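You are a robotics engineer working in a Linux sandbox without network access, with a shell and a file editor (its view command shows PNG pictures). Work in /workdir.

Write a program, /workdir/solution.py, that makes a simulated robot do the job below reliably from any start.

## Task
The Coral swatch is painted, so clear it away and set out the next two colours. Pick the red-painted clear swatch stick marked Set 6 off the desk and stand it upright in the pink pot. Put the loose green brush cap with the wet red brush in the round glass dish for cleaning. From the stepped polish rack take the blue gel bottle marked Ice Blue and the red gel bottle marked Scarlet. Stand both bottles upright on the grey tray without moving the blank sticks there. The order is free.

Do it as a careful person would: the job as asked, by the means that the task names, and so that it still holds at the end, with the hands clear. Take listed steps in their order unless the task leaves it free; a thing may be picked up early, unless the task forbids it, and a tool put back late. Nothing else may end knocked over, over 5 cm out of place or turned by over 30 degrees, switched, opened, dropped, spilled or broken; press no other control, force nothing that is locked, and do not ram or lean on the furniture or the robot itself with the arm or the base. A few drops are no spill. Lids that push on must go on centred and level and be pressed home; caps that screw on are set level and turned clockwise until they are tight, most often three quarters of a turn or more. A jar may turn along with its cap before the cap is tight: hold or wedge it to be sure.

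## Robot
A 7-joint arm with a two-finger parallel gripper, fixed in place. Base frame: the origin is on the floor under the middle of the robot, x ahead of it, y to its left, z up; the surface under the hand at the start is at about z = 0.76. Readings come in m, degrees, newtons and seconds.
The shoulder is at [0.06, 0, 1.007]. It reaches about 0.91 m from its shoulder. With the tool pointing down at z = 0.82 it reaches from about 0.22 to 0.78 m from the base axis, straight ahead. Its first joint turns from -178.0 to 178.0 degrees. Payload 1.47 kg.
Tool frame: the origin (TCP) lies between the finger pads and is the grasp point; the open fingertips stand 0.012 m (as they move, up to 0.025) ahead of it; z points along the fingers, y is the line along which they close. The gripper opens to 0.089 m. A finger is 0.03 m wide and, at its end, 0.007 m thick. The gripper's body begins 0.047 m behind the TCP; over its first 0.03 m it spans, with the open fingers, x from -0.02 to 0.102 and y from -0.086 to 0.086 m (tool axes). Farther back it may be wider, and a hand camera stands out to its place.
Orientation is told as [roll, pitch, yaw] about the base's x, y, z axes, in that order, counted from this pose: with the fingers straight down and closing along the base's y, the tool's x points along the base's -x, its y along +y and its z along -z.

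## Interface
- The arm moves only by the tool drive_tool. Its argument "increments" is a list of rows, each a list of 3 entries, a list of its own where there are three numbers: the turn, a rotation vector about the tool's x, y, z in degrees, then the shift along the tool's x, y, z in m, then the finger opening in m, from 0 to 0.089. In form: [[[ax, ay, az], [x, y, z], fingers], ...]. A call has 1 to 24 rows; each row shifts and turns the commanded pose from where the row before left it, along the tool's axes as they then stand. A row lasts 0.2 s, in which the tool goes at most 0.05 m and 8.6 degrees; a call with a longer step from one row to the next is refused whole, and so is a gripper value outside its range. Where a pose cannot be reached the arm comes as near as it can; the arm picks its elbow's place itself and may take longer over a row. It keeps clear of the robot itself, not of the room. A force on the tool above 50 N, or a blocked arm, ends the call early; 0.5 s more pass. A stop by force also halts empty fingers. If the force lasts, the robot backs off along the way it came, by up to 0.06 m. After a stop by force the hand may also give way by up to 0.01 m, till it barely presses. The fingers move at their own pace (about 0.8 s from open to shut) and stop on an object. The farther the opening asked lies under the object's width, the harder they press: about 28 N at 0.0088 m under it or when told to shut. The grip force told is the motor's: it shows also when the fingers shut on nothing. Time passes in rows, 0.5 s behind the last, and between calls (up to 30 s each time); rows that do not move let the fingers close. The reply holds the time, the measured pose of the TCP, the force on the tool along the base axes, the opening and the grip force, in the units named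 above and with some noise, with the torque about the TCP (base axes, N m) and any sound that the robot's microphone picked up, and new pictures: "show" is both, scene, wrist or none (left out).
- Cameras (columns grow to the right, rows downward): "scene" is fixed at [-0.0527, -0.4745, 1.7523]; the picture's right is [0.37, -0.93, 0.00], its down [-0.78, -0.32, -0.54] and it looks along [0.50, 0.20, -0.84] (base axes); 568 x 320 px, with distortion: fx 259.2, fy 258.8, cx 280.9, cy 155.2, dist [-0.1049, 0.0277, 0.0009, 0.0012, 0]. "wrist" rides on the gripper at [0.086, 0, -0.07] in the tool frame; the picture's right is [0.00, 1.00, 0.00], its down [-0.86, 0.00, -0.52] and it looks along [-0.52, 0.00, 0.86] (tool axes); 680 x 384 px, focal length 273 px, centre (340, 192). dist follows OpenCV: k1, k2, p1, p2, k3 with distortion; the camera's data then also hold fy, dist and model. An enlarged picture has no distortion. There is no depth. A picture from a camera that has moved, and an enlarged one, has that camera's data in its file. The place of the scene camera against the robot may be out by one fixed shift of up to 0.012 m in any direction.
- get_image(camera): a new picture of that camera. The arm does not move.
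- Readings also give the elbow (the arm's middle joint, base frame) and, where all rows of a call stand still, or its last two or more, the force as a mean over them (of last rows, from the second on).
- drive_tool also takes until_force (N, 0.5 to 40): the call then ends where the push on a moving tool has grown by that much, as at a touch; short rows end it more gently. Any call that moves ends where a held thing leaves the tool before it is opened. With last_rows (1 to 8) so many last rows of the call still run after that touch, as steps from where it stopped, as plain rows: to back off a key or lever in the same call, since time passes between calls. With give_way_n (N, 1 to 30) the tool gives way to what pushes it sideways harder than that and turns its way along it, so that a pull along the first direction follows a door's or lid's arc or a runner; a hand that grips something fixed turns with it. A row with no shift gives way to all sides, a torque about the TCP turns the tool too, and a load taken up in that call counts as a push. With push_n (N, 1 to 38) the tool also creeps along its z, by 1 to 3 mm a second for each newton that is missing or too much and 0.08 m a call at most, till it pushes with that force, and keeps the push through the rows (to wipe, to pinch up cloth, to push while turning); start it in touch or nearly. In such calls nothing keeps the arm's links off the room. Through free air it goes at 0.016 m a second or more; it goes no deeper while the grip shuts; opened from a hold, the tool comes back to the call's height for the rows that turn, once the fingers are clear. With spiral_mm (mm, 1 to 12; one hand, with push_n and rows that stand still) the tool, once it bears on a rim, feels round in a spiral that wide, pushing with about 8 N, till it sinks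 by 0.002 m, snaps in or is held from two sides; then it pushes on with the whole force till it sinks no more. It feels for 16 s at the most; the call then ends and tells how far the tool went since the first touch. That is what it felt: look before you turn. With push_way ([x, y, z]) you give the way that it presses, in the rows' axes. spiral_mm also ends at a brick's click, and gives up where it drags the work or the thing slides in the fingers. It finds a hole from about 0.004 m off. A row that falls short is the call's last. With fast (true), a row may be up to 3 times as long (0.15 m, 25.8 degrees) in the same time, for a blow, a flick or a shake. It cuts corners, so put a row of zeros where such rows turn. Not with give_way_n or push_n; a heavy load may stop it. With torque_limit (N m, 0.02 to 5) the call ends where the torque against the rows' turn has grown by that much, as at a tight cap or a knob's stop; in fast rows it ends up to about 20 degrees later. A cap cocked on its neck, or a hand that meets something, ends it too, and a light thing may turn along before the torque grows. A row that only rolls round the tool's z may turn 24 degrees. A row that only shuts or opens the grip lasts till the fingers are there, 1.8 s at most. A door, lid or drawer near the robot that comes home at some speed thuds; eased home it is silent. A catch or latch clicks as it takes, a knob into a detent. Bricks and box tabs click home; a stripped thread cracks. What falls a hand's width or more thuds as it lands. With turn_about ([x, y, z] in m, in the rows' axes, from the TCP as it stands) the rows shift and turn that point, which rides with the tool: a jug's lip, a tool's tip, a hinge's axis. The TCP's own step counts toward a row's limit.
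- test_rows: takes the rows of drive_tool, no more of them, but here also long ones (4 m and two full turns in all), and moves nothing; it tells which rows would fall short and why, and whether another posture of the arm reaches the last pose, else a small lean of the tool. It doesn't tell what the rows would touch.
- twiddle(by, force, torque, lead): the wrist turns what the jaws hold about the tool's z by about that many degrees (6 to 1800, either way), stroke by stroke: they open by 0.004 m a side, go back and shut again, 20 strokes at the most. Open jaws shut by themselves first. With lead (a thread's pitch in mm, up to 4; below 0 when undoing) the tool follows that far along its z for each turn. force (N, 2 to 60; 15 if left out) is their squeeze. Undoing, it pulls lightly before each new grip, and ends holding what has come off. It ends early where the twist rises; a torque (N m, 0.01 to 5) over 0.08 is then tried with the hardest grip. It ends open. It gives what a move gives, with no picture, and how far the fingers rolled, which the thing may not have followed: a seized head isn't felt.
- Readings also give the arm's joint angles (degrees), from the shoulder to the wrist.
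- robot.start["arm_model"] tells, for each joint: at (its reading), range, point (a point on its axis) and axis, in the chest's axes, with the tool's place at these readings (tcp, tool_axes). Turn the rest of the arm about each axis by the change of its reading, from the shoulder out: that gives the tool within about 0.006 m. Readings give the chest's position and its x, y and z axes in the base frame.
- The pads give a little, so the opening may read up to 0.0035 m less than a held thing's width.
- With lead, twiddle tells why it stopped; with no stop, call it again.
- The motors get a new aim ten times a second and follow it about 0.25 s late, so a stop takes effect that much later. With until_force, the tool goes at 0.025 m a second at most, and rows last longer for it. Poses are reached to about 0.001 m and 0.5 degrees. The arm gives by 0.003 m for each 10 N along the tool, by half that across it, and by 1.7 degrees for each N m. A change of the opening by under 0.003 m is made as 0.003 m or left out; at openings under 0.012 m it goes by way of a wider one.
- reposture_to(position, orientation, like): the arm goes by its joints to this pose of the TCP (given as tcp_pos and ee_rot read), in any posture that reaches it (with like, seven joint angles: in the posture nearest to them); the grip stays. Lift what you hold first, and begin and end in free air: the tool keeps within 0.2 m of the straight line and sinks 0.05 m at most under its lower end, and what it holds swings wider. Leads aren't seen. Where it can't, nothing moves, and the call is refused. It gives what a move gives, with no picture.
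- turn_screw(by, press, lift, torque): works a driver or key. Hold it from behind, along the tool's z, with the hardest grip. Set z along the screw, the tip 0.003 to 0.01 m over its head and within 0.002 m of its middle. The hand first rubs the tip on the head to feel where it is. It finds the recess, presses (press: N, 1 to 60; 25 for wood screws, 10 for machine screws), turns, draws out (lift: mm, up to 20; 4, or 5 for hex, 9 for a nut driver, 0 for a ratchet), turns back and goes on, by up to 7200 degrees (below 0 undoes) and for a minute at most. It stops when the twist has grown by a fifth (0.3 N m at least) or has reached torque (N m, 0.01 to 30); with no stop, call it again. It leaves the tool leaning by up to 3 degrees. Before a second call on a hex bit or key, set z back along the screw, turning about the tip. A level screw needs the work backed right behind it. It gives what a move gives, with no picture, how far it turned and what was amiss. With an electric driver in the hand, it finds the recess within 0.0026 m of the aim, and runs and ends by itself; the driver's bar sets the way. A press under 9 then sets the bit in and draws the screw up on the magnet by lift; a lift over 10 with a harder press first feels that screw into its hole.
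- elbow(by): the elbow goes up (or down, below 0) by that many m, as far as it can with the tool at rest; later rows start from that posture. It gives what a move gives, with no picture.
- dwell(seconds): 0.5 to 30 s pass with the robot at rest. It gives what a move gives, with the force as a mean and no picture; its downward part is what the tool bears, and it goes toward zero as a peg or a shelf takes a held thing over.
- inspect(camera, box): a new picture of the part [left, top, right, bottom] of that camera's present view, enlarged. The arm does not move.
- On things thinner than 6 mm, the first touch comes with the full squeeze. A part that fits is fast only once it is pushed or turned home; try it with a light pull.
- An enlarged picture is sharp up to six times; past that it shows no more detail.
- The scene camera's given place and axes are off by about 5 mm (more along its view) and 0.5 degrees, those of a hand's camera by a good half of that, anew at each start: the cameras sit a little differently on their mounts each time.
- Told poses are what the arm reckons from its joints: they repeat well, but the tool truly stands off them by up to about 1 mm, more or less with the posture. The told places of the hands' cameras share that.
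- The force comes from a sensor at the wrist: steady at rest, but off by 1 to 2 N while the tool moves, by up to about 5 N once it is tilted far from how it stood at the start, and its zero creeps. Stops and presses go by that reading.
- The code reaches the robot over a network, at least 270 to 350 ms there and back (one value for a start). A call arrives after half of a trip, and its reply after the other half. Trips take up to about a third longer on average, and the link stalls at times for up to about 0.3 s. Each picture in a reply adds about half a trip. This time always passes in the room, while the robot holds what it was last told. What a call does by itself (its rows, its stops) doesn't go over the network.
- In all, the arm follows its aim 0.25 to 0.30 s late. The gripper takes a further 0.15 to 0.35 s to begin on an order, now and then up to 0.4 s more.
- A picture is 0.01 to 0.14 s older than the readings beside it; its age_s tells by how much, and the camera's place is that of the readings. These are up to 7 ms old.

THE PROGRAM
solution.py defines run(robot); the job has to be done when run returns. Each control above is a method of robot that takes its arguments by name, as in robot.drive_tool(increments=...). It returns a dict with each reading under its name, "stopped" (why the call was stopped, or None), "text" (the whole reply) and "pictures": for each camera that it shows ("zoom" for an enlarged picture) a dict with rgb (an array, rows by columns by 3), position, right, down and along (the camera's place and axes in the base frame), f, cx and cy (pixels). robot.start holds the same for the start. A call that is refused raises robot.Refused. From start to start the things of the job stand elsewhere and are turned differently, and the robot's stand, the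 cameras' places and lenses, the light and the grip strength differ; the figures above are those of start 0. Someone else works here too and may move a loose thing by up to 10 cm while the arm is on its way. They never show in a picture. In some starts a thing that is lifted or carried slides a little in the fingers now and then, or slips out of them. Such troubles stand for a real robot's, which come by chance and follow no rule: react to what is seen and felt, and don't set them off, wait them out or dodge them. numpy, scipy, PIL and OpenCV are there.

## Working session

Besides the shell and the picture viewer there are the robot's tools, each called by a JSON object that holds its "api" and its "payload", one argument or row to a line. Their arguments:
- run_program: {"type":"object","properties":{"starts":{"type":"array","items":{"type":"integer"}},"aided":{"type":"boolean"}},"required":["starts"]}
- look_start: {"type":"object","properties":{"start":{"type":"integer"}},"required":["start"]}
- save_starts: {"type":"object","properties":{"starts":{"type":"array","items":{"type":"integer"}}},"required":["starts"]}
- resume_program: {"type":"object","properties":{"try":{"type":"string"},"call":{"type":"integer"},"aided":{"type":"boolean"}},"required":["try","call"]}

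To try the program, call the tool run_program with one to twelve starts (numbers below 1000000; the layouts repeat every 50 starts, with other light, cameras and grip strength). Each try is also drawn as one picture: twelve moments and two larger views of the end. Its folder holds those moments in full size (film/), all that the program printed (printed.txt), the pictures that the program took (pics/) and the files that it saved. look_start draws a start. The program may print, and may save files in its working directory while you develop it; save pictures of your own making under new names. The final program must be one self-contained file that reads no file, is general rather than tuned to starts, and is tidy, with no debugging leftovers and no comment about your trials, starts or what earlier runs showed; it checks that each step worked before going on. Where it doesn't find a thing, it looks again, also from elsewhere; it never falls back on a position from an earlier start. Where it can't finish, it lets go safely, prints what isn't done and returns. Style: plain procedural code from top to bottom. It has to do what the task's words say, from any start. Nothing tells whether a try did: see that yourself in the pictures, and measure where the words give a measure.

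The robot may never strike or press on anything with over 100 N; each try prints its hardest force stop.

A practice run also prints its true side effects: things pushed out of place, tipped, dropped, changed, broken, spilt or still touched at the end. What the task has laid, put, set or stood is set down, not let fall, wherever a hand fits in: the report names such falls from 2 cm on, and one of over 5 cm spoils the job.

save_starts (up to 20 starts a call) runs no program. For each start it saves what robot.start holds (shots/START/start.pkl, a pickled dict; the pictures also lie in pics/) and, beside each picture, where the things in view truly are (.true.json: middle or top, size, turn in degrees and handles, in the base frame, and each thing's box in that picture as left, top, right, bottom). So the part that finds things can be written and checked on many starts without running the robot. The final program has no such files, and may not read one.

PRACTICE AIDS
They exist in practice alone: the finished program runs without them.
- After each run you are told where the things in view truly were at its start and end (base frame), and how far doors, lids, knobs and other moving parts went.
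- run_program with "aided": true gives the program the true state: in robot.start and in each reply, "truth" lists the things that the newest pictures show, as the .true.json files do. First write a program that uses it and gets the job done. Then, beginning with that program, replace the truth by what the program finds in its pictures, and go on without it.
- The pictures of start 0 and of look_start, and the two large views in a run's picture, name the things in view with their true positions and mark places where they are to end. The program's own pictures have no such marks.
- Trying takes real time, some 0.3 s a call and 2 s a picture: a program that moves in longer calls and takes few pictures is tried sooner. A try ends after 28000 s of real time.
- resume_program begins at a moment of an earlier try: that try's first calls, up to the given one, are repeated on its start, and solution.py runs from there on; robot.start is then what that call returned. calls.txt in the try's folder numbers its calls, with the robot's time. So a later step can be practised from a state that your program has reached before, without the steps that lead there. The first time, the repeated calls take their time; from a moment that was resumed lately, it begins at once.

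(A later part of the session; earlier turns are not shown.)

```bash
cd /workdir; cat dev/motion.py; echo ------; cat dev/devlog.py; echo -----; cat dev/ahead.py; echo -----; cat dev/e6.py
```

```text
import cv2
import numpy as np
from scipy.spatial.transform import Rotation

UP = np.array([0.0, 0.0, 1.0])
DOWN = np.diag([-1.0, 1.0, -1.0])
DESK = 0.76
OPEN = 0.089
CAMERA = np.array([0.086, 0.0, -0.07])
CORNER = np.array([-0.0155, 0.0, 0.0255])
MAST = np.array([-0.10, 0.165])
arm = {}
now = {}

class Stopped(Exception): pass

def turn(v): return cv2.Rodrigues(np.asarray(v, float))[0]
def turn_vector(R): return Rotation.from_matrix(R).as_rotvec()
def way(deg): return np.array([np.cos(np.radians(deg)), np.sin(np.radians(deg)), 0.0])
def bearing(v): return float(np.degrees(np.arctan2(v[1], v[0])))
def outward(p): return bearing(p - arm['points'][0])
def at_height(p, z): return np.array([p[0], p[1], z])
def attitude(heading, lean):
    return turn(UP*np.radians(heading)) @ turn([0, -np.radians(lean), 0]) @ np.diag([1.0, -1.0, -1.0])
def begin(robot):
    m = robot.start['arm_model']; chest = np.array(robot.start['chest position'])
    arm.update(at=np.array(m['at']), limits=np.array(m['range']), points=np.array(m['point'])+chest,
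               axes=np.array(m['axis'])/np.linalg.norm(m['axis'], axis=1)[:, None], tcp=np.array(m['tcp'])+chest, tool=np.array(m['tool_axes']).T)
    now.update(robot=robot, opening=OPEN)
    read(robot.start); now.update(p=now['tcp'], R=now['tool'])
def read(r):
    now.update(tcp=np.array(r['tcp_pos']), tool=Rotation.from_euler('xyz', r['ee_rot'], degrees=True).as_matrix()@DOWN,
               q=np.array(r['joint angles']), width=r['width'], force=np.array(r['contact_force']), stopped=r['stopped'], reply=r)
    return r
def forward(q):
    R, t, points, axes = np.eye(3), np.zeros(3), [], []
    for p, a, angle in zip(arm['points'], arm['axes'], np.radians(q-arm['at'])):
        points.append(R@p+t); axes.append(R@a)
        Q = turn(a*angle)
        t = t+R@(p-Q@p); R = R@Q
    return R@arm['tcp']+t, R@arm['tool'], np.array(points), np.array(axes)
def inverse(p, R, q):
    q = np.array(q, float)
    for _ in range(40):
        tcp, tool, points, axes = forward(q)
        miss = np.r_[p-tcp, 0.3*turn_vector(R@tool.T)]
        if np.linalg.norm(miss) < 5e-4: return q
        J = np.vstack([np.cross(axes, tcp-points).T, 0.3*axes.T])
        step = J.T@np.linalg.solve(J@J.T+1e-4*np.eye(6), miss)
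        q = np.clip(q+np.degrees(step*min(1, 0.4/np.abs(step).max())), arm['limits'][:,0]+2, arm['limits'][:,1]-2)
    return None
def segdist(P,a,b):
    t=np.clip((P-a)@(b-a)/((b-a)@(b-a)),0,1); return np.linalg.norm(P-a-t[:,None]*(b-a),axis=1).min()
def strain(q):
    tcp,tool,pts,ax=forward(q)
    P=np.array([pts[5],tcp-tool[:,2]*0.26,tcp-tool[:,2]*0.18,tcp-tool[:,2]*0.1,tcp+tool@[0.06,0,-0.07],tcp])
    g=min(segdist(P,pts[0]-UP*0.27,pts[0]),segdist(P,pts[0],pts[2]))
    if np.linalg.norm(pts[2][:2]-MAST)<0.11: return np.inf
    margin=np.minimum(q-arm['limits'][:,0],arm['limits'][:,1]-q).min()
    if g<0.15 or margin<6 or pts[3][2]<DESK+0.2: return np.inf
    return abs(q[2])*0.3+max(0,25-margin)*3+abs(q[4])*0.1+max(0,0.22-g)*1000+max(0,DESK+0.2-pts[5][2])*600+max(0,25-abs(q[5]))*abs(np.sin(np.radians(q[4])))
def postures(poses):
    """Postures for the first pose from which the arm can go on through the others, the easiest first."""
    p,R=poses[-1]; out=[]
    for swivel in (0,-20,20,-45,45,-70,70):
        for j5,j7 in ((0,0),(0,140),(0,-140),(60,-120),(-60,120)):
            q=inverse(p,R,[outward(p)+swivel,15,-swivel,120,j5,50,j7])
            if q is None or any(np.abs(q-o[2]).max()<5 for o in out): continue
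            last=q; c=strain(q)
            for pp,RR in poses[-2::-1]:
                q=inverse(pp,RR,q)
                c=np.inf if q is None else max(c,strain(q))
                if not np.isfinite(c): break
            if np.isfinite(c) and q[5]>5 and abs(q[4])<110: out.append((c,q,last))
    return sorted(out,key=lambda o:o[0])
def posture(poses):
    o=postures(poses)
    return o[0][:2] if o else (np.inf,None)
def drive(rows, **kw):
    r=read(now['robot'].drive_tool(increments=rows, **kw))
    if r['stopped']: now.update(p=now['tcp'], R=now['tool'])
    return r
def glide(p, R=None, opening=None, step=0.04, spin=7.0, **kw):
    p0,R0=now['p'],now['R']; R=R0 if R is None else R
    if opening is not None: now['opening']=opening
    rv=turn_vector(R0.T@R)
    n=int(max(1,np.ceil(np.linalg.norm(p-p0)/step),np.ceil(np.degrees(np.linalg.norm(rv))/spin)))
    rows=[[np.degrees(rv/n).tolist(),((R0@turn(rv*i/n)).T@(p-p0)/n).tolist(),now['opening']] for i in range(n)]
    for i in range(0,n,24):
        drive(rows[i:i+24],**kw)
        if now['stopped']: break
    else: now.update(p=p,R=R)
    log('glide',p,'err',((p-now['tcp'])*1000).round(1),round(np.degrees(np.linalg.norm(turn_vector(R@now['tool'].T))),1),'q',now['q'].round(),'F',now['force'],'w',now['width'],now['reply']['finger_force'],'t',now['reply']['clock'],(now['stopped'] or '')[:70])
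    return not now['stopped']
def pause(opening=None, rows=2):
    if opening is not None: now['opening']=opening
    drive([[[0,0,0],[0,0,0],now['opening']]]*rows)
    log('pause',now['tcp'],'F',now['force'],'w',now['width'],now['reply']['finger_force'],(now['stopped'] or '')[:70])
def repose(p,R,q):
    e=Rotation.from_matrix(R@DOWN).as_euler('xyz',degrees=True)
    try: read(now['robot'].reposture_to(position=p.tolist(),orientation=e.tolist(),like=q.tolist()))
    except now['robot'].Refused as ex:
        print('refused',now['q'].round(),q.round(),ex); return False
    log('swing',p,q.round(),'->',now['q'].round(),'t',now['reply']['clock'],now['width'],now['stopped'])
    return True
def swing(p,R,q=None):
    if q is None: q=posture([(p,R)])[1]
    ok=q is not None and repose(p,R,q)
    if not ok:
        b=(outward(p)+outward(now['p']))/2
        mid=(at_height(arm['points'][0]+way(b)*0.42,1.05),attitude(b,0))
        repose(*mid,posture([mid])[1])
        ok=q is not None and not now['stopped'] and repose(p,R,q)
    s=now['stopped']
    pause(rows=1); now.update(p=now['tcp'],R=now['tool'])
    if not ok and not s: raise Stopped("no way")
    return not s
def press(dist, force=2.0, d=-UP, step=0.002):
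    return not glide(now['p']+d*dist, step=step, until_force=force)
def project(pic, P):
    d = np.atleast_2d(P) - pic['position']
    z = d @ pic['along']
    return np.c_[pic['cx']+pic['f']*(d @ pic['right'])/z, pic['cy']+pic['f']*(d @ pic['down'])/z]
------
import pickle, json
np.set_printoptions(precision=4, suppress=True, linewidth=200)
LOGF=open('log.txt','w'); PICS=[]
def log(*a): print(*a,file=LOGF,flush=True)
def keep(tag,r,pic):
    n=len(PICS); PICS.append(tag)
    name='p%03d_%s'%(n,tag); cv2.imwrite(name+'.png',pic['rgb'][:,:,::-1])
    pickle.dump(dict(pic={k:v for k,v in pic.items() if k!='rgb'},truth=r.get('truth'),tcp=now['tcp'],tool=now['tool'],width=now['width']),open(name+'.pkl','wb'))
    log('PIC',name)
-----
def shot(tag):
    r=now['robot'].get_image(camera='wrist'); now['pic']=r['pictures']['wrist']; now['truth']=r['truth']; keep(tag,r,now['pic']); return now['pic']
def zoom(tag,P,k):
    pic=now['pic']; u,v=project(pic,P)[0]; w,h=680/k,384/k
    l=np.clip(u-w/2,0,680-w); t=np.clip(v-h/2,0,384-h)
    r=now['robot'].inspect(camera='wrist',box=[int(l),int(t),int(l+w),int(t+h)]); keep(tag,r,r['pictures']['zoom'])
def true(name,near,src=None):
    l=[t for t in (src or now['truth']) if t['name']==name]
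    if not l: return None
    t=min(l,key=lambda t:np.linalg.norm(np.array(t.get('centre',t.get('top')))-near))
    t=dict(t); t['c']=np.array(t.get('centre',t.get('top'))); log('TRUE',name,t['c'],t.get('yaw'),t.get('tilt'),t.get('foot_top_z')); return t
SAFE=DESK+0.22
def rise():
    if now['p'][2]<SAFE-0.005: glide(at_height(now['p'],SAFE))
def over(P,h=0.24):
    R=attitude(outward(P),np.interp(np.linalg.norm((P-arm['points'][0])[:2]),[0.18,0.44],[-5,31]))
    p=at_height(P,DESK)-R@(CAMERA+np.array([-0.517,0,0.856])*h)
    rise(); swing(at_height(p,max(p[2],SAFE)),R); glide(p,R)
def moved(name,a,b):
    if b is None or np.linalg.norm(a['c']-b['c'])>0.006:
        print('MOVED',name,a['c'],b and b['c'],'yaw',a.get('yaw'),b and b.get('yaw'),'t',now['reply']['clock'],'tcp',now['tcp']); return True
def dropped(name,c):
    s=now['stopped']; tcp=now['tcp']; pause(OPEN,rows=3); over(c,0.33); shot('drop'); t=true(name,at_height(c,DESK)); print('DROP',name,'tcp',tcp,'t',now['reply']['clock'],(s or '')[:60],'->',t and (t['c'],t['tilt'])); return t
def polar(b,r,z): return at_height(arm['points'][0]+way(b)*r,z)
def radius(p): return float(np.linalg.norm((p-arm['points'][0])[:2]))
-----
def see(name,near,h=0.27):
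    over(near,h); r=now['robot'].get_image(camera='wrist'); now['truth']=r['truth']; return true(name,near)
def pinch(t,lean,deep,shut):
    g=at_height(t['c'],DESK)+way(t['yaw'])*0.016
    R=attitude(t['yaw']+180,lean); p=g-R@CORNER
    c,q=posture([(at_height(p,0.92),R),(p,R)])
    rise(); swing(at_height(p,0.92),R,q); glide(p+UP*0.005,R,0.024); press(0.012); glide(now['p']-UP*deep); f=now['force'][2]; pause(shut,1); pause()
    w=now['width']; glide(now['p']+UP*0.015,step=0.003)
    return R,f,w
def axis(s): return way(s['yaw'])*abs(np.cos(np.radians(s['tilt'])))+UP*np.sin(np.radians(s['tilt']))
def nailgrip(s,pot):
    a=axis(s)
    tip=s['c']+a*0.05; R=attitude(s['yaw']+180,0); p=at_height(tip-way(s['yaw'])*0.004,DESK+0.075+0.002+0.0255)
    rise(); swing(at_height(p,0.95),R); glide(p+UP*0.03,R,0.03); glide(p,step=0.01); pause(0.005,1); pause()
    return R,R.T@(s['c']-a*0.05-p),R.T@a,now['width']
def held(): return not now['stopped'] and now['width']>0.0093 and now['reply']['finger_force']>5
def carry(p,heading,lean,h0,step,spin):
    z=DESK+0.18; a,b=now['p'],p
    glide(at_height(a,z),step=step)
    ba,bb=outward(a),outward(b); ra,rb=max(radius(a),0.33),max(radius(b),0.33)
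    if held(): glide(polar(ba,ra,z),attitude(h0,0),step=step,spin=spin)
    rel=(h0-ba+180)%360-180
    if rel*now['q'][6]>0 and abs(rel)>120: rel-=360*np.sign(rel)
    rel2=(heading-bb+180)%360-180
    for s in (1/3,2/3,1):
        if held(): glide(polar(ba+(bb-ba)*s,ra+(rb-ra)*s,z),attitude(ba+(bb-ba)*s+rel+(rel2-rel)*s,0),step=step,spin=spin)
    if held(): glide(at_height(b,z),attitude(heading,lean),step=step,spin=spin)
    return held()
def run(robot):
    begin(robot); seen=list(robot.start['truth'])
    for b in (-30,5): swing(polar(b,0.38,1.04),attitude(b,15)); seen+=robot.get_image(camera='wrist')['truth']
    s=true('swatch stick',np.array([0.3,-0.25,0.76]),seen); pot=true('brush pot',UP,seen)['c']
    home=np.array([0.38,-0.26,DESK])
    P=[(55,0.003,0.008,0.008,2),(45,0.003,0.008,0.008,2),(55,0.003,0.008,0.008,2),(50,0.003,0.008,0.012,3),(45,0.003,0.008,0.012,3),(38,0.003,0.008,0.008,2)]
    for lean,deep,shut,step,spin in P:
        R,f,w=pinch(s,lean,deep,shut); msg='lean %d deep %.4f shut %.3f spin %d flip %d F %.1f w %.4f'%(lean,deep,shut,spin,s['tilt']>90,f,w)
        n=0; ok=held(); h=s['yaw']+180; t0=now['reply']['clock']
        for i in range(4):
            if not ok: break
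            P2=polar(outward(home)+(25,-10)[i%2],0.38,0.9); h2=outward(P2)+(0,100,0,-100)[i]
            ok=carry(P2,h2,(-35,35)[i%2],h,step,spin); h=h2; n+=ok
        msg+=' carries %d in %d s w %.4f'%(n,now['reply']['clock']-t0,now['width'])
        if ok:
            k=outward(pot); phi=5; R2=attitude(k,max(lean,35)-90+phi); l2=max(lean,35)-90+phi; phi+=max(lean,35)-lean
            foot_tool=CORNER+R.T@way(s['yaw']+180)*0.066
            foot=at_height(pot,DESK+0.0045)-way(k)*(0.0223-0.066*np.sin(np.radians(phi))); p2=foot-R2@foot_tool; p1=p2+way(k)*0.005
            ok=carry(p1,k,l2,h,step,spin) and glide(p1+UP*0.03,R2,step=0.01) and glide(p1+UP*0.003,step=0.005) and glide(p2+UP*0.003,step=0.002) and held()
        if ok:
            press(0.008,0.8,step=0.001); msg+=' over %.1f'%((now['tcp'][2]-p2[2])*1000)
            msg+=' ' +(now['stopped'] or 'no touch')[:18]; pause(0.015,1); pause(); glide(now['p']-R2[:,2]*0.06,step=0.01); rise()
            pause(OPEN); s=see('swatch stick',pot,0.3); p_=true('brush pot',pot)['c']; msg+=' phi %d -> lean %d yaw %d pot %s'%(phi,90-s['tilt'],(s['yaw']-k)%360,((p_-pot)*1000).round()); pot=p_
            R,ft,a,w=nailgrip(s,pot); msg+=' nail %.4f'%w
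            glide(now['p']+UP*0.09,step=0.02); msg+=' %.4f'%now['width']
            if now['width']<0.008: print(msg); return
            l3=min(s['tilt'],180-s['tilt'])-15; h3=outward(home)+90
            R3=attitude(h3,l3); p3=at_height(home,DESK+0.002)-R3@ft+way(h3)*0.04
            carry(p3,h3,l3,s['yaw']+180,0.02,5); glide(p3+UP*0.006,R3,step=0.02); pause(0.03); rise()
        print(msg,now['tcp'].round(2))
        pause(OPEN); s=see('swatch stick',now['tcp'],0.36)
        if s is None or s['c'][2]>0.765: print('lost',s); return
```

```bash
cd /workdir; cat dev/vis0.py; echo ------; cat dev/harness.py; echo -----; cat dev/a2.py; cat dev/sheet.py
```

```text
import itertools
from scipy import ndimage
lens = {"shift": np.zeros(3), "gain": np.ones(3, np.float32)}
def prepare(raw, tool):
    picture = {key: np.array(raw[key], float) for key in ("position", "right", "down", "along", "f", "cx", "cy")}
    picture["position"] = picture["position"] + tool @ lens["shift"]
    picture["colour"] = raw["rgb"].astype(np.float32) * lens["gain"]
    picture["light"] = np.log(picture["colour"].mean(axis=2) + 10)
    return picture
def project(picture, points):
    offset = points - picture["position"]
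    depth = offset @ picture["along"]
    scale = picture["f"] / np.maximum(depth, 1e-3)
    return np.stack([picture["cx"] + scale * (offset @ picture["right"]), picture["cy"] + scale * (offset @ picture["down"])], axis=-1)
def sample(picture, image, points):
    pixels = project(picture, points).astype(np.float32) - 0.5
    rows = pixels.reshape(-1, pixels.shape[-2], 2)
    values = cv2.remap(image, rows, None, cv2.INTER_LINEAR, borderValue=(np.nan,) * 4)
    return values.reshape(points.shape[:-1] + image.shape[2:])
def plane(centre, reach, step, z):
    ticks = np.arange(-reach, reach + step / 2, step)
    x, y = np.meshgrid(centre[0] + ticks, centre[1] + ticks, indexing="ij")
    return np.stack([x, y, np.full_like(x, z)], axis=-1)
def peaks(response, grid, spacing, count):
    response = np.nan_to_num(response, nan=-np.inf)
    tops = (response == ndimage.maximum_filter(response, spacing)) & (response > 0)
    return grid[tops][np.argsort(-response[tops])[:count]]
def climb(score, guess, steps, rounds=4):
    moves = np.array(list(itertools.product((0, -1, 1, -2, 2), repeat=len(steps)))) * steps
    for _ in range(rounds):
        scores = score(guess + moves)
        guess, moves = guess + moves[np.argmax(scores)], moves * 0.4
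    return float(scores.max()), guess
def evidence(values, limit):
    return np.nan_to_num(np.clip(values / limit, -1, 1)).mean(axis=-1)
def find_rim(picture, near, reach, radius, height):
    grid = plane(near, reach + 0.04, 0.001, DESK + height)
    light = sample(picture, picture["light"], grid)
    ridge = np.nan_to_num(np.clip(light - cv2.GaussianBlur(light, (0, 0), 2), -0.15, 0.15))
    ring = np.exp(-((np.hypot(*np.mgrid[-40:41, -40:41]) - radius * 1000) / 1.5) ** 2).astype(np.float32)
    spokes = np.array([way(a) for a in range(0, 360, 5)])
    def score(centres):
        middle = np.c_[centres, np.full(len(centres), DESK + height)][:, None]
        inner, on, outer = (sample(picture, picture["light"], middle + spokes * (radius + d)) for d in (-0.003, 0, 0.003))
        return (evidence(np.minimum(on - inner, on - outer), 0.15) * 2 + evidence(on - (inner + outer) / 2, 1.0)) / 3
    found = [climb(score, p[:2], [0.001, 0.001]) for p in peaks(cv2.filter2D(ridge, -1, ring), grid, 15, 8)]
    return sorted(found, key=lambda f: -f[0])
------
import pickle,glob,os,json,sys,time
import numpy as np, cv2
np.set_printoptions(precision=4,suppress=True,linewidth=200)
def load(run):
    out=[]
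    for f in sorted(glob.glob(f'/workdir/runs/{run}/p[0-9]*.pkl')):
        d=pickle.load(open(f,'rb')); d['pic']['rgb']=cv2.imread(f[:-4]+'.png')[:,:,::-1].copy(); d['name']=os.path.basename(f)[:-4]; d['tag']=d['name'][5:]; d['run']=run; out.append(d)
    return out
def shots():
    from scipy.spatial.transform import Rotation
    out=[]
    for f in sorted(glob.glob('/workdir/shots/*/start.pkl'),key=lambda f:int(f.split('/')[-2])):
        s=pickle.load(open(f,'rb')); t=json.load(open(f[:-9]+'pics/000_wrist.true.json'))['things']
        out.append(dict(pic=s['pictures']['wrist'],truth=t,tool=Rotation.from_euler('xyz',s['ee_rot'],degrees=True).as_matrix()@np.diag([-1.,1,-1]),tcp=np.array(s['tcp_pos']),width=s['width'],name='shot'+f.split('/')[-2],tag='start',run='shot'))
    return out
def truth(d,name,near=None):
    l=[t for t in d['truth'] or [] if t['name']==name]
    if not l: return None
    t=dict(l[0] if near is None else min(l,key=lambda t:np.linalg.norm(np.array(t.get('centre',t.get('top')))-near))); t['c']=np.array(t.get('centre',t.get('top'))); return t
RUNS=['010_start51','011_start53','011_start54','011_start56','011_start60','010_start55','010_start57','009_start2','009_start10']
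-----
def shot(tag):
    r=now['robot'].get_image(camera='wrist'); now['pic']=r['pictures']['wrist']; now['truth']=r['truth']; keep(tag,r,now['pic']); return now['pic']
def zoom(tag,P,k):
    pic=now['pic']; u,v=project(pic,P)[0]; w,h=680/k,384/k
    l=np.clip(u-w/2,0,680-w); t=np.clip(v-h/2,0,384-h)
    r=now['robot'].inspect(camera='wrist',box=[int(l),int(t),int(l+w),int(t+h)]); keep(tag,r,r['pictures']['zoom'])
def true(name,near,src=None):
    l=[t for t in (src or now['truth']) if t['name']==name]
    if not l: return None
    t=min(l,key=lambda t:np.linalg.norm(np.array(t.get('centre',t.get('top')))-near))
    t=dict(t); t['c']=np.array(t.get('centre',t.get('top'))); log('TRUE',name,t['c'],t.get('yaw'),t.get('tilt'),t.get('foot_top_z')); return t
SAFE=DESK+0.22
def rise():
    if now['p'][2]<SAFE-0.005: glide(at_height(now['p'],SAFE))
def over(P,h=0.24):
    R=attitude(outward(P),np.interp(np.linalg.norm((P-arm['points'][0])[:2]),[0.18,0.44],[-5,31]))
    p=at_height(P,DESK)-R@(CAMERA+np.array([-0.517,0,0.856])*h)
    rise(); swing(at_height(p,max(p[2],SAFE)),R); glide(p,R)
def moved(name,a,b):
    if b is None or np.linalg.norm(a['c']-b['c'])>0.006:
        print('MOVED',name,a['c'],b and b['c'],'yaw',a.get('yaw'),b and b.get('yaw'),'t',now['reply']['clock'],'tcp',now['tcp']); return True
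def dropped(name,c):
    s=now['stopped']; tcp=now['tcp']; pause(OPEN,rows=3); over(c,0.33); shot('drop'); t=true(name,at_height(c,DESK)); print('DROP',name,'tcp',tcp,'t',now['reply']['clock'],(s or '')[:60],'->',t and (t['c'],t['tilt'])); return t
def do_stick(W):
    for attempt in range(6):
        glide(now['p'],opening=OPEN)
        over(W['pot']['c'],0.3); shot('pot'); t=true('brush pot',W['pot']['c']); moved('pot',W['pot'],t); W['pot']=t; pot=t['c']
        over(W['stick']['c']); shot('stick'); t=true('swatch stick',W['stick']['c']); moved('stick',W['stick'],t); W['stick']=t; zoom('stickz',t['c'],2.5)
        along=0.016
        g=at_height(t['c'],DESK)+way(t['yaw'])*along
        v=pot-g; back=v@way(t['yaw']); side=abs(v@way(t['yaw']+90))
        best=None
        for lean in ((30,) if 0<back<0.19 and side<0.11 else (45,38,30)):
            R=attitude(t['yaw']+180,lean); p=g-R@CORNER
            c,q=posture([(at_height(p,SAFE),R),(p+UP*0.1,R),(p,R)]); c+=(45-lean)*2
            if best is None or c<best[0]: best=(c,q,lean,R,p)
        c,q,lean,R,p=best; print('stick lean',lean,'along',along,'cost',round(c))
        rise(); swing(at_height(p,SAFE),R,q); glide(p+UP*0.03,R,0.024); pause(); shot('stickhover'); zoom('stickhoverz',t['c'],2.5)
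        t2=true('swatch stick',t['c'])
        if moved('stick',t,t2): W['stick']=t2 or t; continue
        glide(p+UP*0.005); press(0.012); glide(now['p']-UP*0.002); pause(0.005,1); pause()
        glide(now['p']+UP*0.015,step=0.003)
        if now['width']<0.008: dropped('swatch stick',t['c']); continue
        shot('stickheld'); zoom('stickheldz',now['tcp']+R@CORNER,4); true('swatch stick',now['tcp'])
        ok=glide(at_height(p,SAFE),step=0.03)
        k=outward(pot); phi=10; R2=attitude(k,lean-90+phi)
        foot_tool=CORNER+R.T@way(t['yaw']+180)*(0.05+along)
        foot=at_height(pot,DESK+0.007)-way(k)*0.009
        p2=foot-R2@foot_tool
        c,q=posture([(at_height(p2,SAFE),R2),(p2,R2)])
        ok=ok and swing(at_height(p2,SAFE),R2,q) and glide(p2+UP*0.085,R2,step=0.02)
        if not ok or now['width']<0.008: W['stick']=dropped('swatch stick',now['tcp']) or t; continue
        shot('pothover'); zoom('pothoverz',foot+UP*0.08,2.5); s=true('swatch stick',now['tcp']); t2=true('brush pot',pot)
        if moved('pot',W['pot'],t2):
            W['pot']=t2; pot=t2['c']; foot=at_height(pot,DESK+0.007)-way(k)*0.009; p2=foot-R2@foot_tool; glide(p2+UP*0.085)
        glide(p2+UP*0.04,step=0.01); hit=press(0.046,1.0)
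        print('stick in pot: over plan mm',round((now['tcp'][2]-p2[2])*1000,1),now['width'],(now['stopped'] or '')[:50])
        shot('potin'); true('swatch stick',pot)
        pause(0.017,1); pause(); glide(now['p']-R2[:,2]*0.06,step=0.01); rise()
        shot('potdone'); s=true('swatch stick',pot); print('stick end',s and (s['c']-pot,s['tilt'],s['foot_top_z']))
        return
def do_cap(W):
    for attempt in range(4):
        glide(now['p'],opening=OPEN)
        over(W['dish']['c']); shot('dish'); t=true('glass dish',W['dish']['c']); moved('dish',W['dish'],t); W['dish']=t; dish=t['c']; zoom('dishz',dish,2.5)
        over(W['cap']['c']); shot('cap'); t=true('brush cap',W['cap']['c']); moved('cap',W['cap'],t); W['cap']=t; zoom('capz',t['c'],2.5)
        b=t['yaw']+90
        g=at_height(t['c'],DESK+0.0075)-way(b)*0.014
        R=attitude(b+180,0); p=at_height(g,DESK+0.0255+0.002)
        c,q=posture([(at_height(p,SAFE),R),(p,R)])
        rise(); swing(at_height(p,SAFE),R,q); glide(p+UP*0.04,R,0.03); pause(); shot('caphover'); zoom('caphoverz',t['c'],2.5)
        t2=true('brush cap',t['c'])
        if moved('cap',t,t2): W['cap']=t2 or t; continue
        glide(p,step=0.01); pause(0.005,1); pause()
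        ok=now['width']>0.011 and glide(at_height(p,DESK+0.13),step=0.02)
        k=outward(dish); R2=attitude(k,38)
        tip_tool=R.T@(g+way(b)*0.044-p)
        tip=at_height(dish,DESK+0.009)-way(k)*0.017
        p2=tip-R2@tip_tool
        ok=ok and glide(p2+UP*0.1,R2) and glide(p2+UP*0.04,step=0.02)
        if not ok or now['width']<0.011: W['cap']=dropped('brush cap',now['tcp']) or t; continue
        shot('dishhover'); zoom('dishhoverz',dish,2); true('brush cap',now['tcp']); t2=true('glass dish',dish)
        if moved('dish',W['dish'],t2):
            W['dish']=t2; dish=t2['c']; tip=at_height(dish,DESK+0.009)-way(k)*0.017; p2=tip-R2@tip_tool; glide(p2+UP*0.04)
        glide(p2+UP*0.035,step=0.01); press(0.044,1.0)
        print('cap in dish: over plan mm',round((now['tcp'][2]-p2[2])*1000,1),now['width'],(now['stopped'] or '')[:50])
        shot('dishin'); true('brush cap',dish)
        pause(0.022,1); pause(); glide(now['p']-R2[:,2]*0.05,step=0.01); rise()
        shot('dishdone'); zoom('dishdonez',dish,3); s=true('brush cap',dish); print('cap end',s and (s['c']-dish,s['tilt'],s['foot_top_z']))
        return
def polar(b,r,z): return at_height(arm['points'][0]+way(b)*r,z)
def do_bottle(W,name,side):
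    for attempt in range(3):
        glide(now['p'],opening=OPEN)
        over(W['tray']['c'],0.28); shot('tray'); t=true('swatch tray',W['tray']['c']); moved('tray',W['tray'],t); W['tray']=t; tray=t['c']; zoom('trayz',tray,1.8)
        t=W[name]; k=outward(t['c']); R=attitude(k,55)
        top=t['c']+UP*0.044; p=top-UP*0.010-R@np.array([0,0,0.012])
        rise(); swing(at_height(p-way(k)*0.12,SAFE),R); shot(name+'far'); zoom(name+'farz',top,2.5)
        glide(p-R[:,2]*0.035+UP*0.02,R,0.032); pause(); shot(name+'hover'); zoom(name+'hoverz',top,3)
        t2=true('gel polish bottle',t['c'])
        if moved(name,t,t2): W[name]=t2 or t; continue
        glide(p,step=0.01); shot(name+'at'); t2=true('gel polish bottle',t['c'])
        if moved(name,t,t2): W[name]=t2 or t; glide(p-R[:,2]*0.035+UP*0.02); continue
        pause(0.0,1); pause()
        drop=p[2]-(t['c'][2]-0.02)
        ok=now['width']>0.011 and glide(p+UP*0.05,step=0.01)
        if ok: shot(name+'held'); zoom(name+'heldz',top+UP*0.04,3); true('gel polish bottle',now['tcp'])
        spot=at_height(tray,DESK+0.003)+np.array([-0.050,side*0.027,0]); k2=outward(spot); R2=attitude(k2,55)
        off=R.T@(t['c']-UP*0.02-p); p2=spot-R2@off
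        z=DESK+0.09+drop
        ok=ok and glide(polar(k,0.72,now['p'][2])) and glide(polar(k,0.56,z))
        for b in np.linspace(k,k2,4)[1:]: ok=ok and glide(polar(b,0.56,z),attitude(b,55))
        ok=ok and glide(at_height(p2,z)) and glide(p2+UP*0.04,step=0.02)
        if not ok or now['width']<0.011: dropped('gel polish bottle',now['tcp']); return
        shot(name+'trayhover'); zoom(name+'trayhoverz',spot,2.5); true('gel polish bottle',now['tcp']); t2=true('swatch tray',tray); moved('tray',W['tray'],t2)
        press(0.046,1.5)
        print(name,'on tray: over plan mm',round((now['tcp'][2]-p2[2])*1000,1),now['width'],(now['stopped'] or '')[:50])
        pause(0.028,1); pause(); glide(now['p']-R2[:,2]*0.03+UP*0.03,step=0.01); rise()
        shot(name+'done'); zoom(name+'donez',spot+UP*0.04,2.5); s=true('gel polish bottle',spot); print(name,'end',s and (s['c']-spot,s['tilt']))
        return
def run(robot):
    begin(robot); seen=list(robot.start['truth'])
    for b in (-65,-30,5,40):
        swing(polar(b,0.38,1.04),attitude(b,15)); shot('near'); seen+=now['truth']
        if b==-30:
            for box in ([130,200,300,296],[380,200,550,296]):
                r=robot.inspect(camera='wrist',box=box); keep('finger',r,r['pictures']['zoom'])
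    for b in (20,-15,-50):
        swing(polar(b,0.58,1.08),attitude(b,38)); shot('far'); seen+=now['truth']
    W=dict(stick=true('swatch stick',np.array([0.3,-0.25,0.76]),seen),pot=true('brush pot',UP,seen),dish=true('glass dish',UP,seen),cap=true('brush cap',np.array([0.56,-0.35,0.76]),seen),tray=true('swatch tray',UP,seen))
    dy=W['tray']['c'][1]+0.595
    W['blue']=true('gel polish bottle',np.array([0.84,0.179+dy,0.785]),seen); W['red']=true('gel polish bottle',np.array([0.908,0.138+dy,0.817]),seen)
    do_stick(W); do_cap(W); do_bottle(W,'blue',-1); do_bottle(W,'red',1)
    glide(now['p'],opening=OPEN)
    for k,h in (('tray',0.3),('dish',0.26),('pot',0.33)):
        over(W[k]['c'],h); shot('end'+k); zoom('end'+k+'z',W[k]['c'],2.5)
import sys,pickle,cv2,numpy as np,os
def load(f):
    if f.endswith('.pkl'):
        d=pickle.load(open(f,'rb')); return d[0]['rgb'][:,:,::-1].copy()
    return cv2.imread(f)
out=sys.argv[1]; n=int(sys.argv[2]); sc=float(sys.argv[3])
ims=[]
for f in sys.argv[4:]:
    im=load(f); im=cv2.resize(im,(int(680*sc),int(384*sc)),interpolation=cv2.INTER_CUBIC if sc>1 else cv2.INTER_AREA)
    cv2.putText(im,os.path.basename(f)[:-4],(5,16),0,0.5,(0,255,255),1); ims.append(im)
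while len(ims)%n: ims.append(ims[0]*0)
cv2.imwrite(out,np.vstack([np.hstack(ims[i:i+n]) for i in range(0,len(ims),n)]))
```

```bash
cd /workdir; ls runs/011_start53; python dev/sheet.py dev/a.png 3 1 runs/011_start53/p00[0-8]*.png
```

```text
calls.txt
film
film.png
log.txt
p000_near.pkl
p000_near.png
p001_near.pkl
p001_near.png
p002_finger.pkl
p002_finger.png
p003_finger.pkl
p003_finger.png
p004_near.pkl
p004_near.png
p005_near.pkl
p005_near.png
p006_far.pkl
p006_far.png
p007_far.pkl
p007_far.png
p008_far.pkl
p008_far.png
p009_pot.pkl
p009_pot.png
p010_stick.pkl
p010_stick.png
p011_stickz.pkl
p011_stickz.png
p012_stickhover.pkl
p012_stickhover.png
p013_stickhoverz.pkl
p013_stickhoverz.png
p014_stickheld.pkl
p014_stickheld.png
p015_stickheldz.pkl
p015_stickheldz.png
p016_pothover.pkl
p016_pothover.png
p017_pothoverz.pkl
p017_pothoverz.png
p018_potin.pkl
p018_potin.png
p019_potdone.pkl
p019_potdone.png
p020_dish.pkl
p020_dish.png
p021_dishz.pkl
p021_dishz.png
p022_cap.pkl
p022_cap.png
p023_capz.pkl
p023_capz.png
p024_caphover.pkl
p024_caphover.png
p025_caphoverz.pkl
p025_caphoverz.png
p026_dishhover.pkl
p026_dishhover.png
p027_dishhoverz.pkl
p027_dishhoverz.png
p028_dishin.pkl
p028_dishin.png
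p029_dishdone.pkl
p029_dishdone.png
p030_dishdonez.pkl
p030_dishdonez.png
p031_tray.pkl
p031_tray.png
p032_trayz.pkl
p032_trayz.png
p033_bluefar.pkl
p033_bluefar.png
p034_bluefarz.pkl
p034_bluefarz.png
p035_bluehover.pkl
p035_bluehover.png
p036_bluehoverz.pkl
p036_bluehoverz.png
p037_blueat.pkl
p037_blueat.png
p038_blueheld.pkl
p038_blueheld.png
p039_blueheldz.pkl
p039_blueheldz.png
p040_bluetrayhover.pkl
p040_bluetrayhover.png
p041_bluetrayhoverz.pkl
p041_bluetrayhoverz.png
p042_bluedone.pkl
p042_bluedone.png
p043_bluedonez.pkl
p043_bluedonez.png
p044_tray.pkl
p044_tray.png
p045_trayz.pkl
p045_trayz.png
p046_redfar.pkl
p046_redfar.png
p047_redfarz.pkl
p047_redfarz.png
p048_redhover.pkl
p048_redhover.png
p049_redhoverz.pkl
p049_redhoverz.png
p050_redat.pkl
p050_redat.png
p051_redheld.pkl
p051_redheld.png
p052_redheldz.pkl
p052_redheldz.png
p053_redtrayhover.pkl
p053_redtrayhover.png
p054_redtrayhoverz.pkl
p054_redtrayhoverz.png
p055_reddone.pkl
p055_reddone.png
p056_reddonez.pkl
p056_reddonez.png
p057_endtray.pkl
p057_endtray.png
p058_endtrayz.pkl
p058_endtrayz.png
p059_enddish.pkl
p059_enddish.png
p060_enddishz.pkl
p060_enddishz.png
p061_endpot.pkl
p061_endpot.png
p062_endpotz.pkl
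p062_endpotz.png
pics
printed.txt
solution.py
```

View /workdir/dev/a.png

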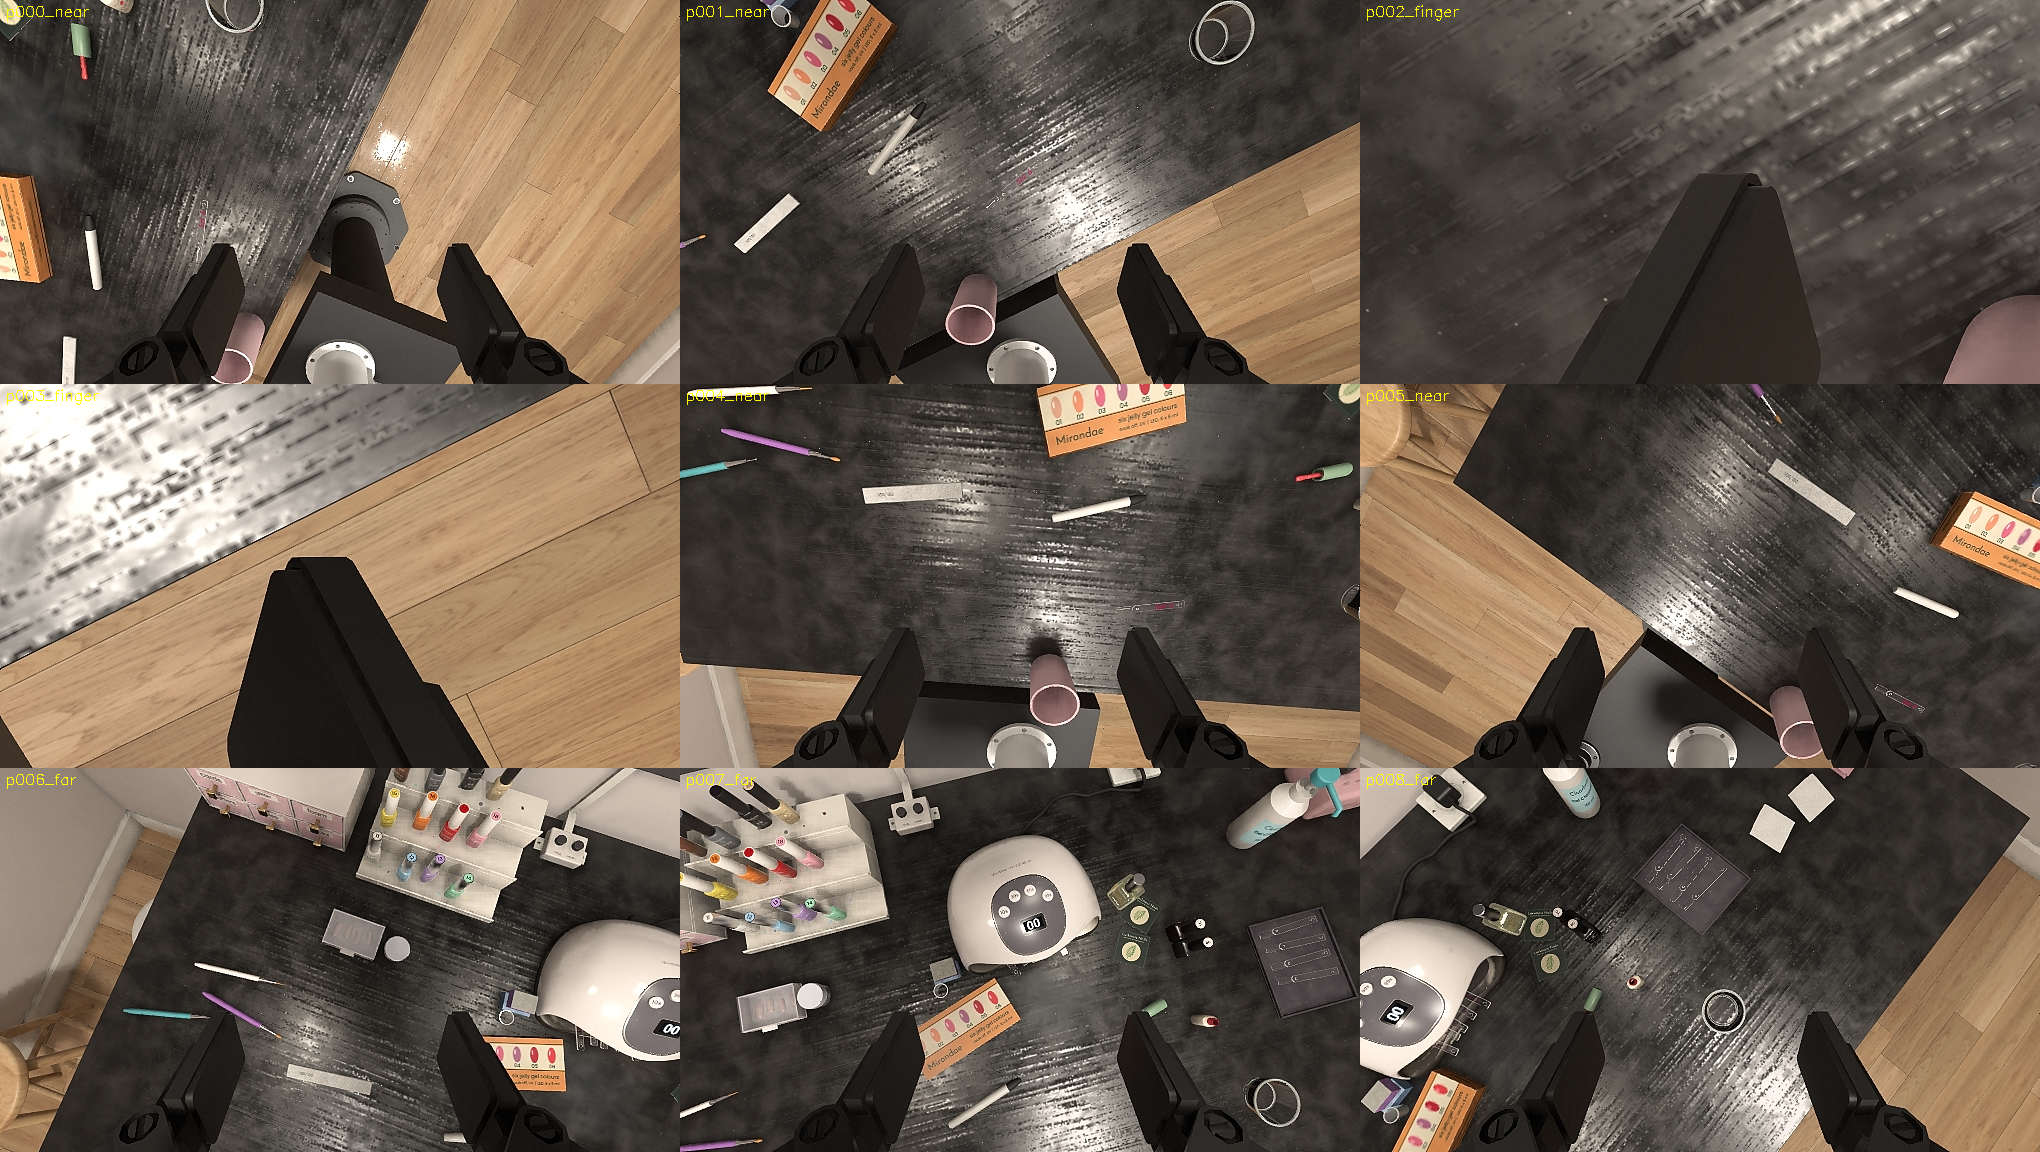

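```bash
cd /workdir; python dev/sheet.py dev/a.png 3 1 runs/011_start53/p009*.png runs/011_start53/p01[0-9]*.png runs/011_start53/p062*.png;  python dev/sheet.py dev/b.png 3 1 runs/011_start53/p02[1345789]*.png runs/011_start53/p03[02469]*.png runs/011_start53/p04[179]*.png
```

```text
(no output)
```

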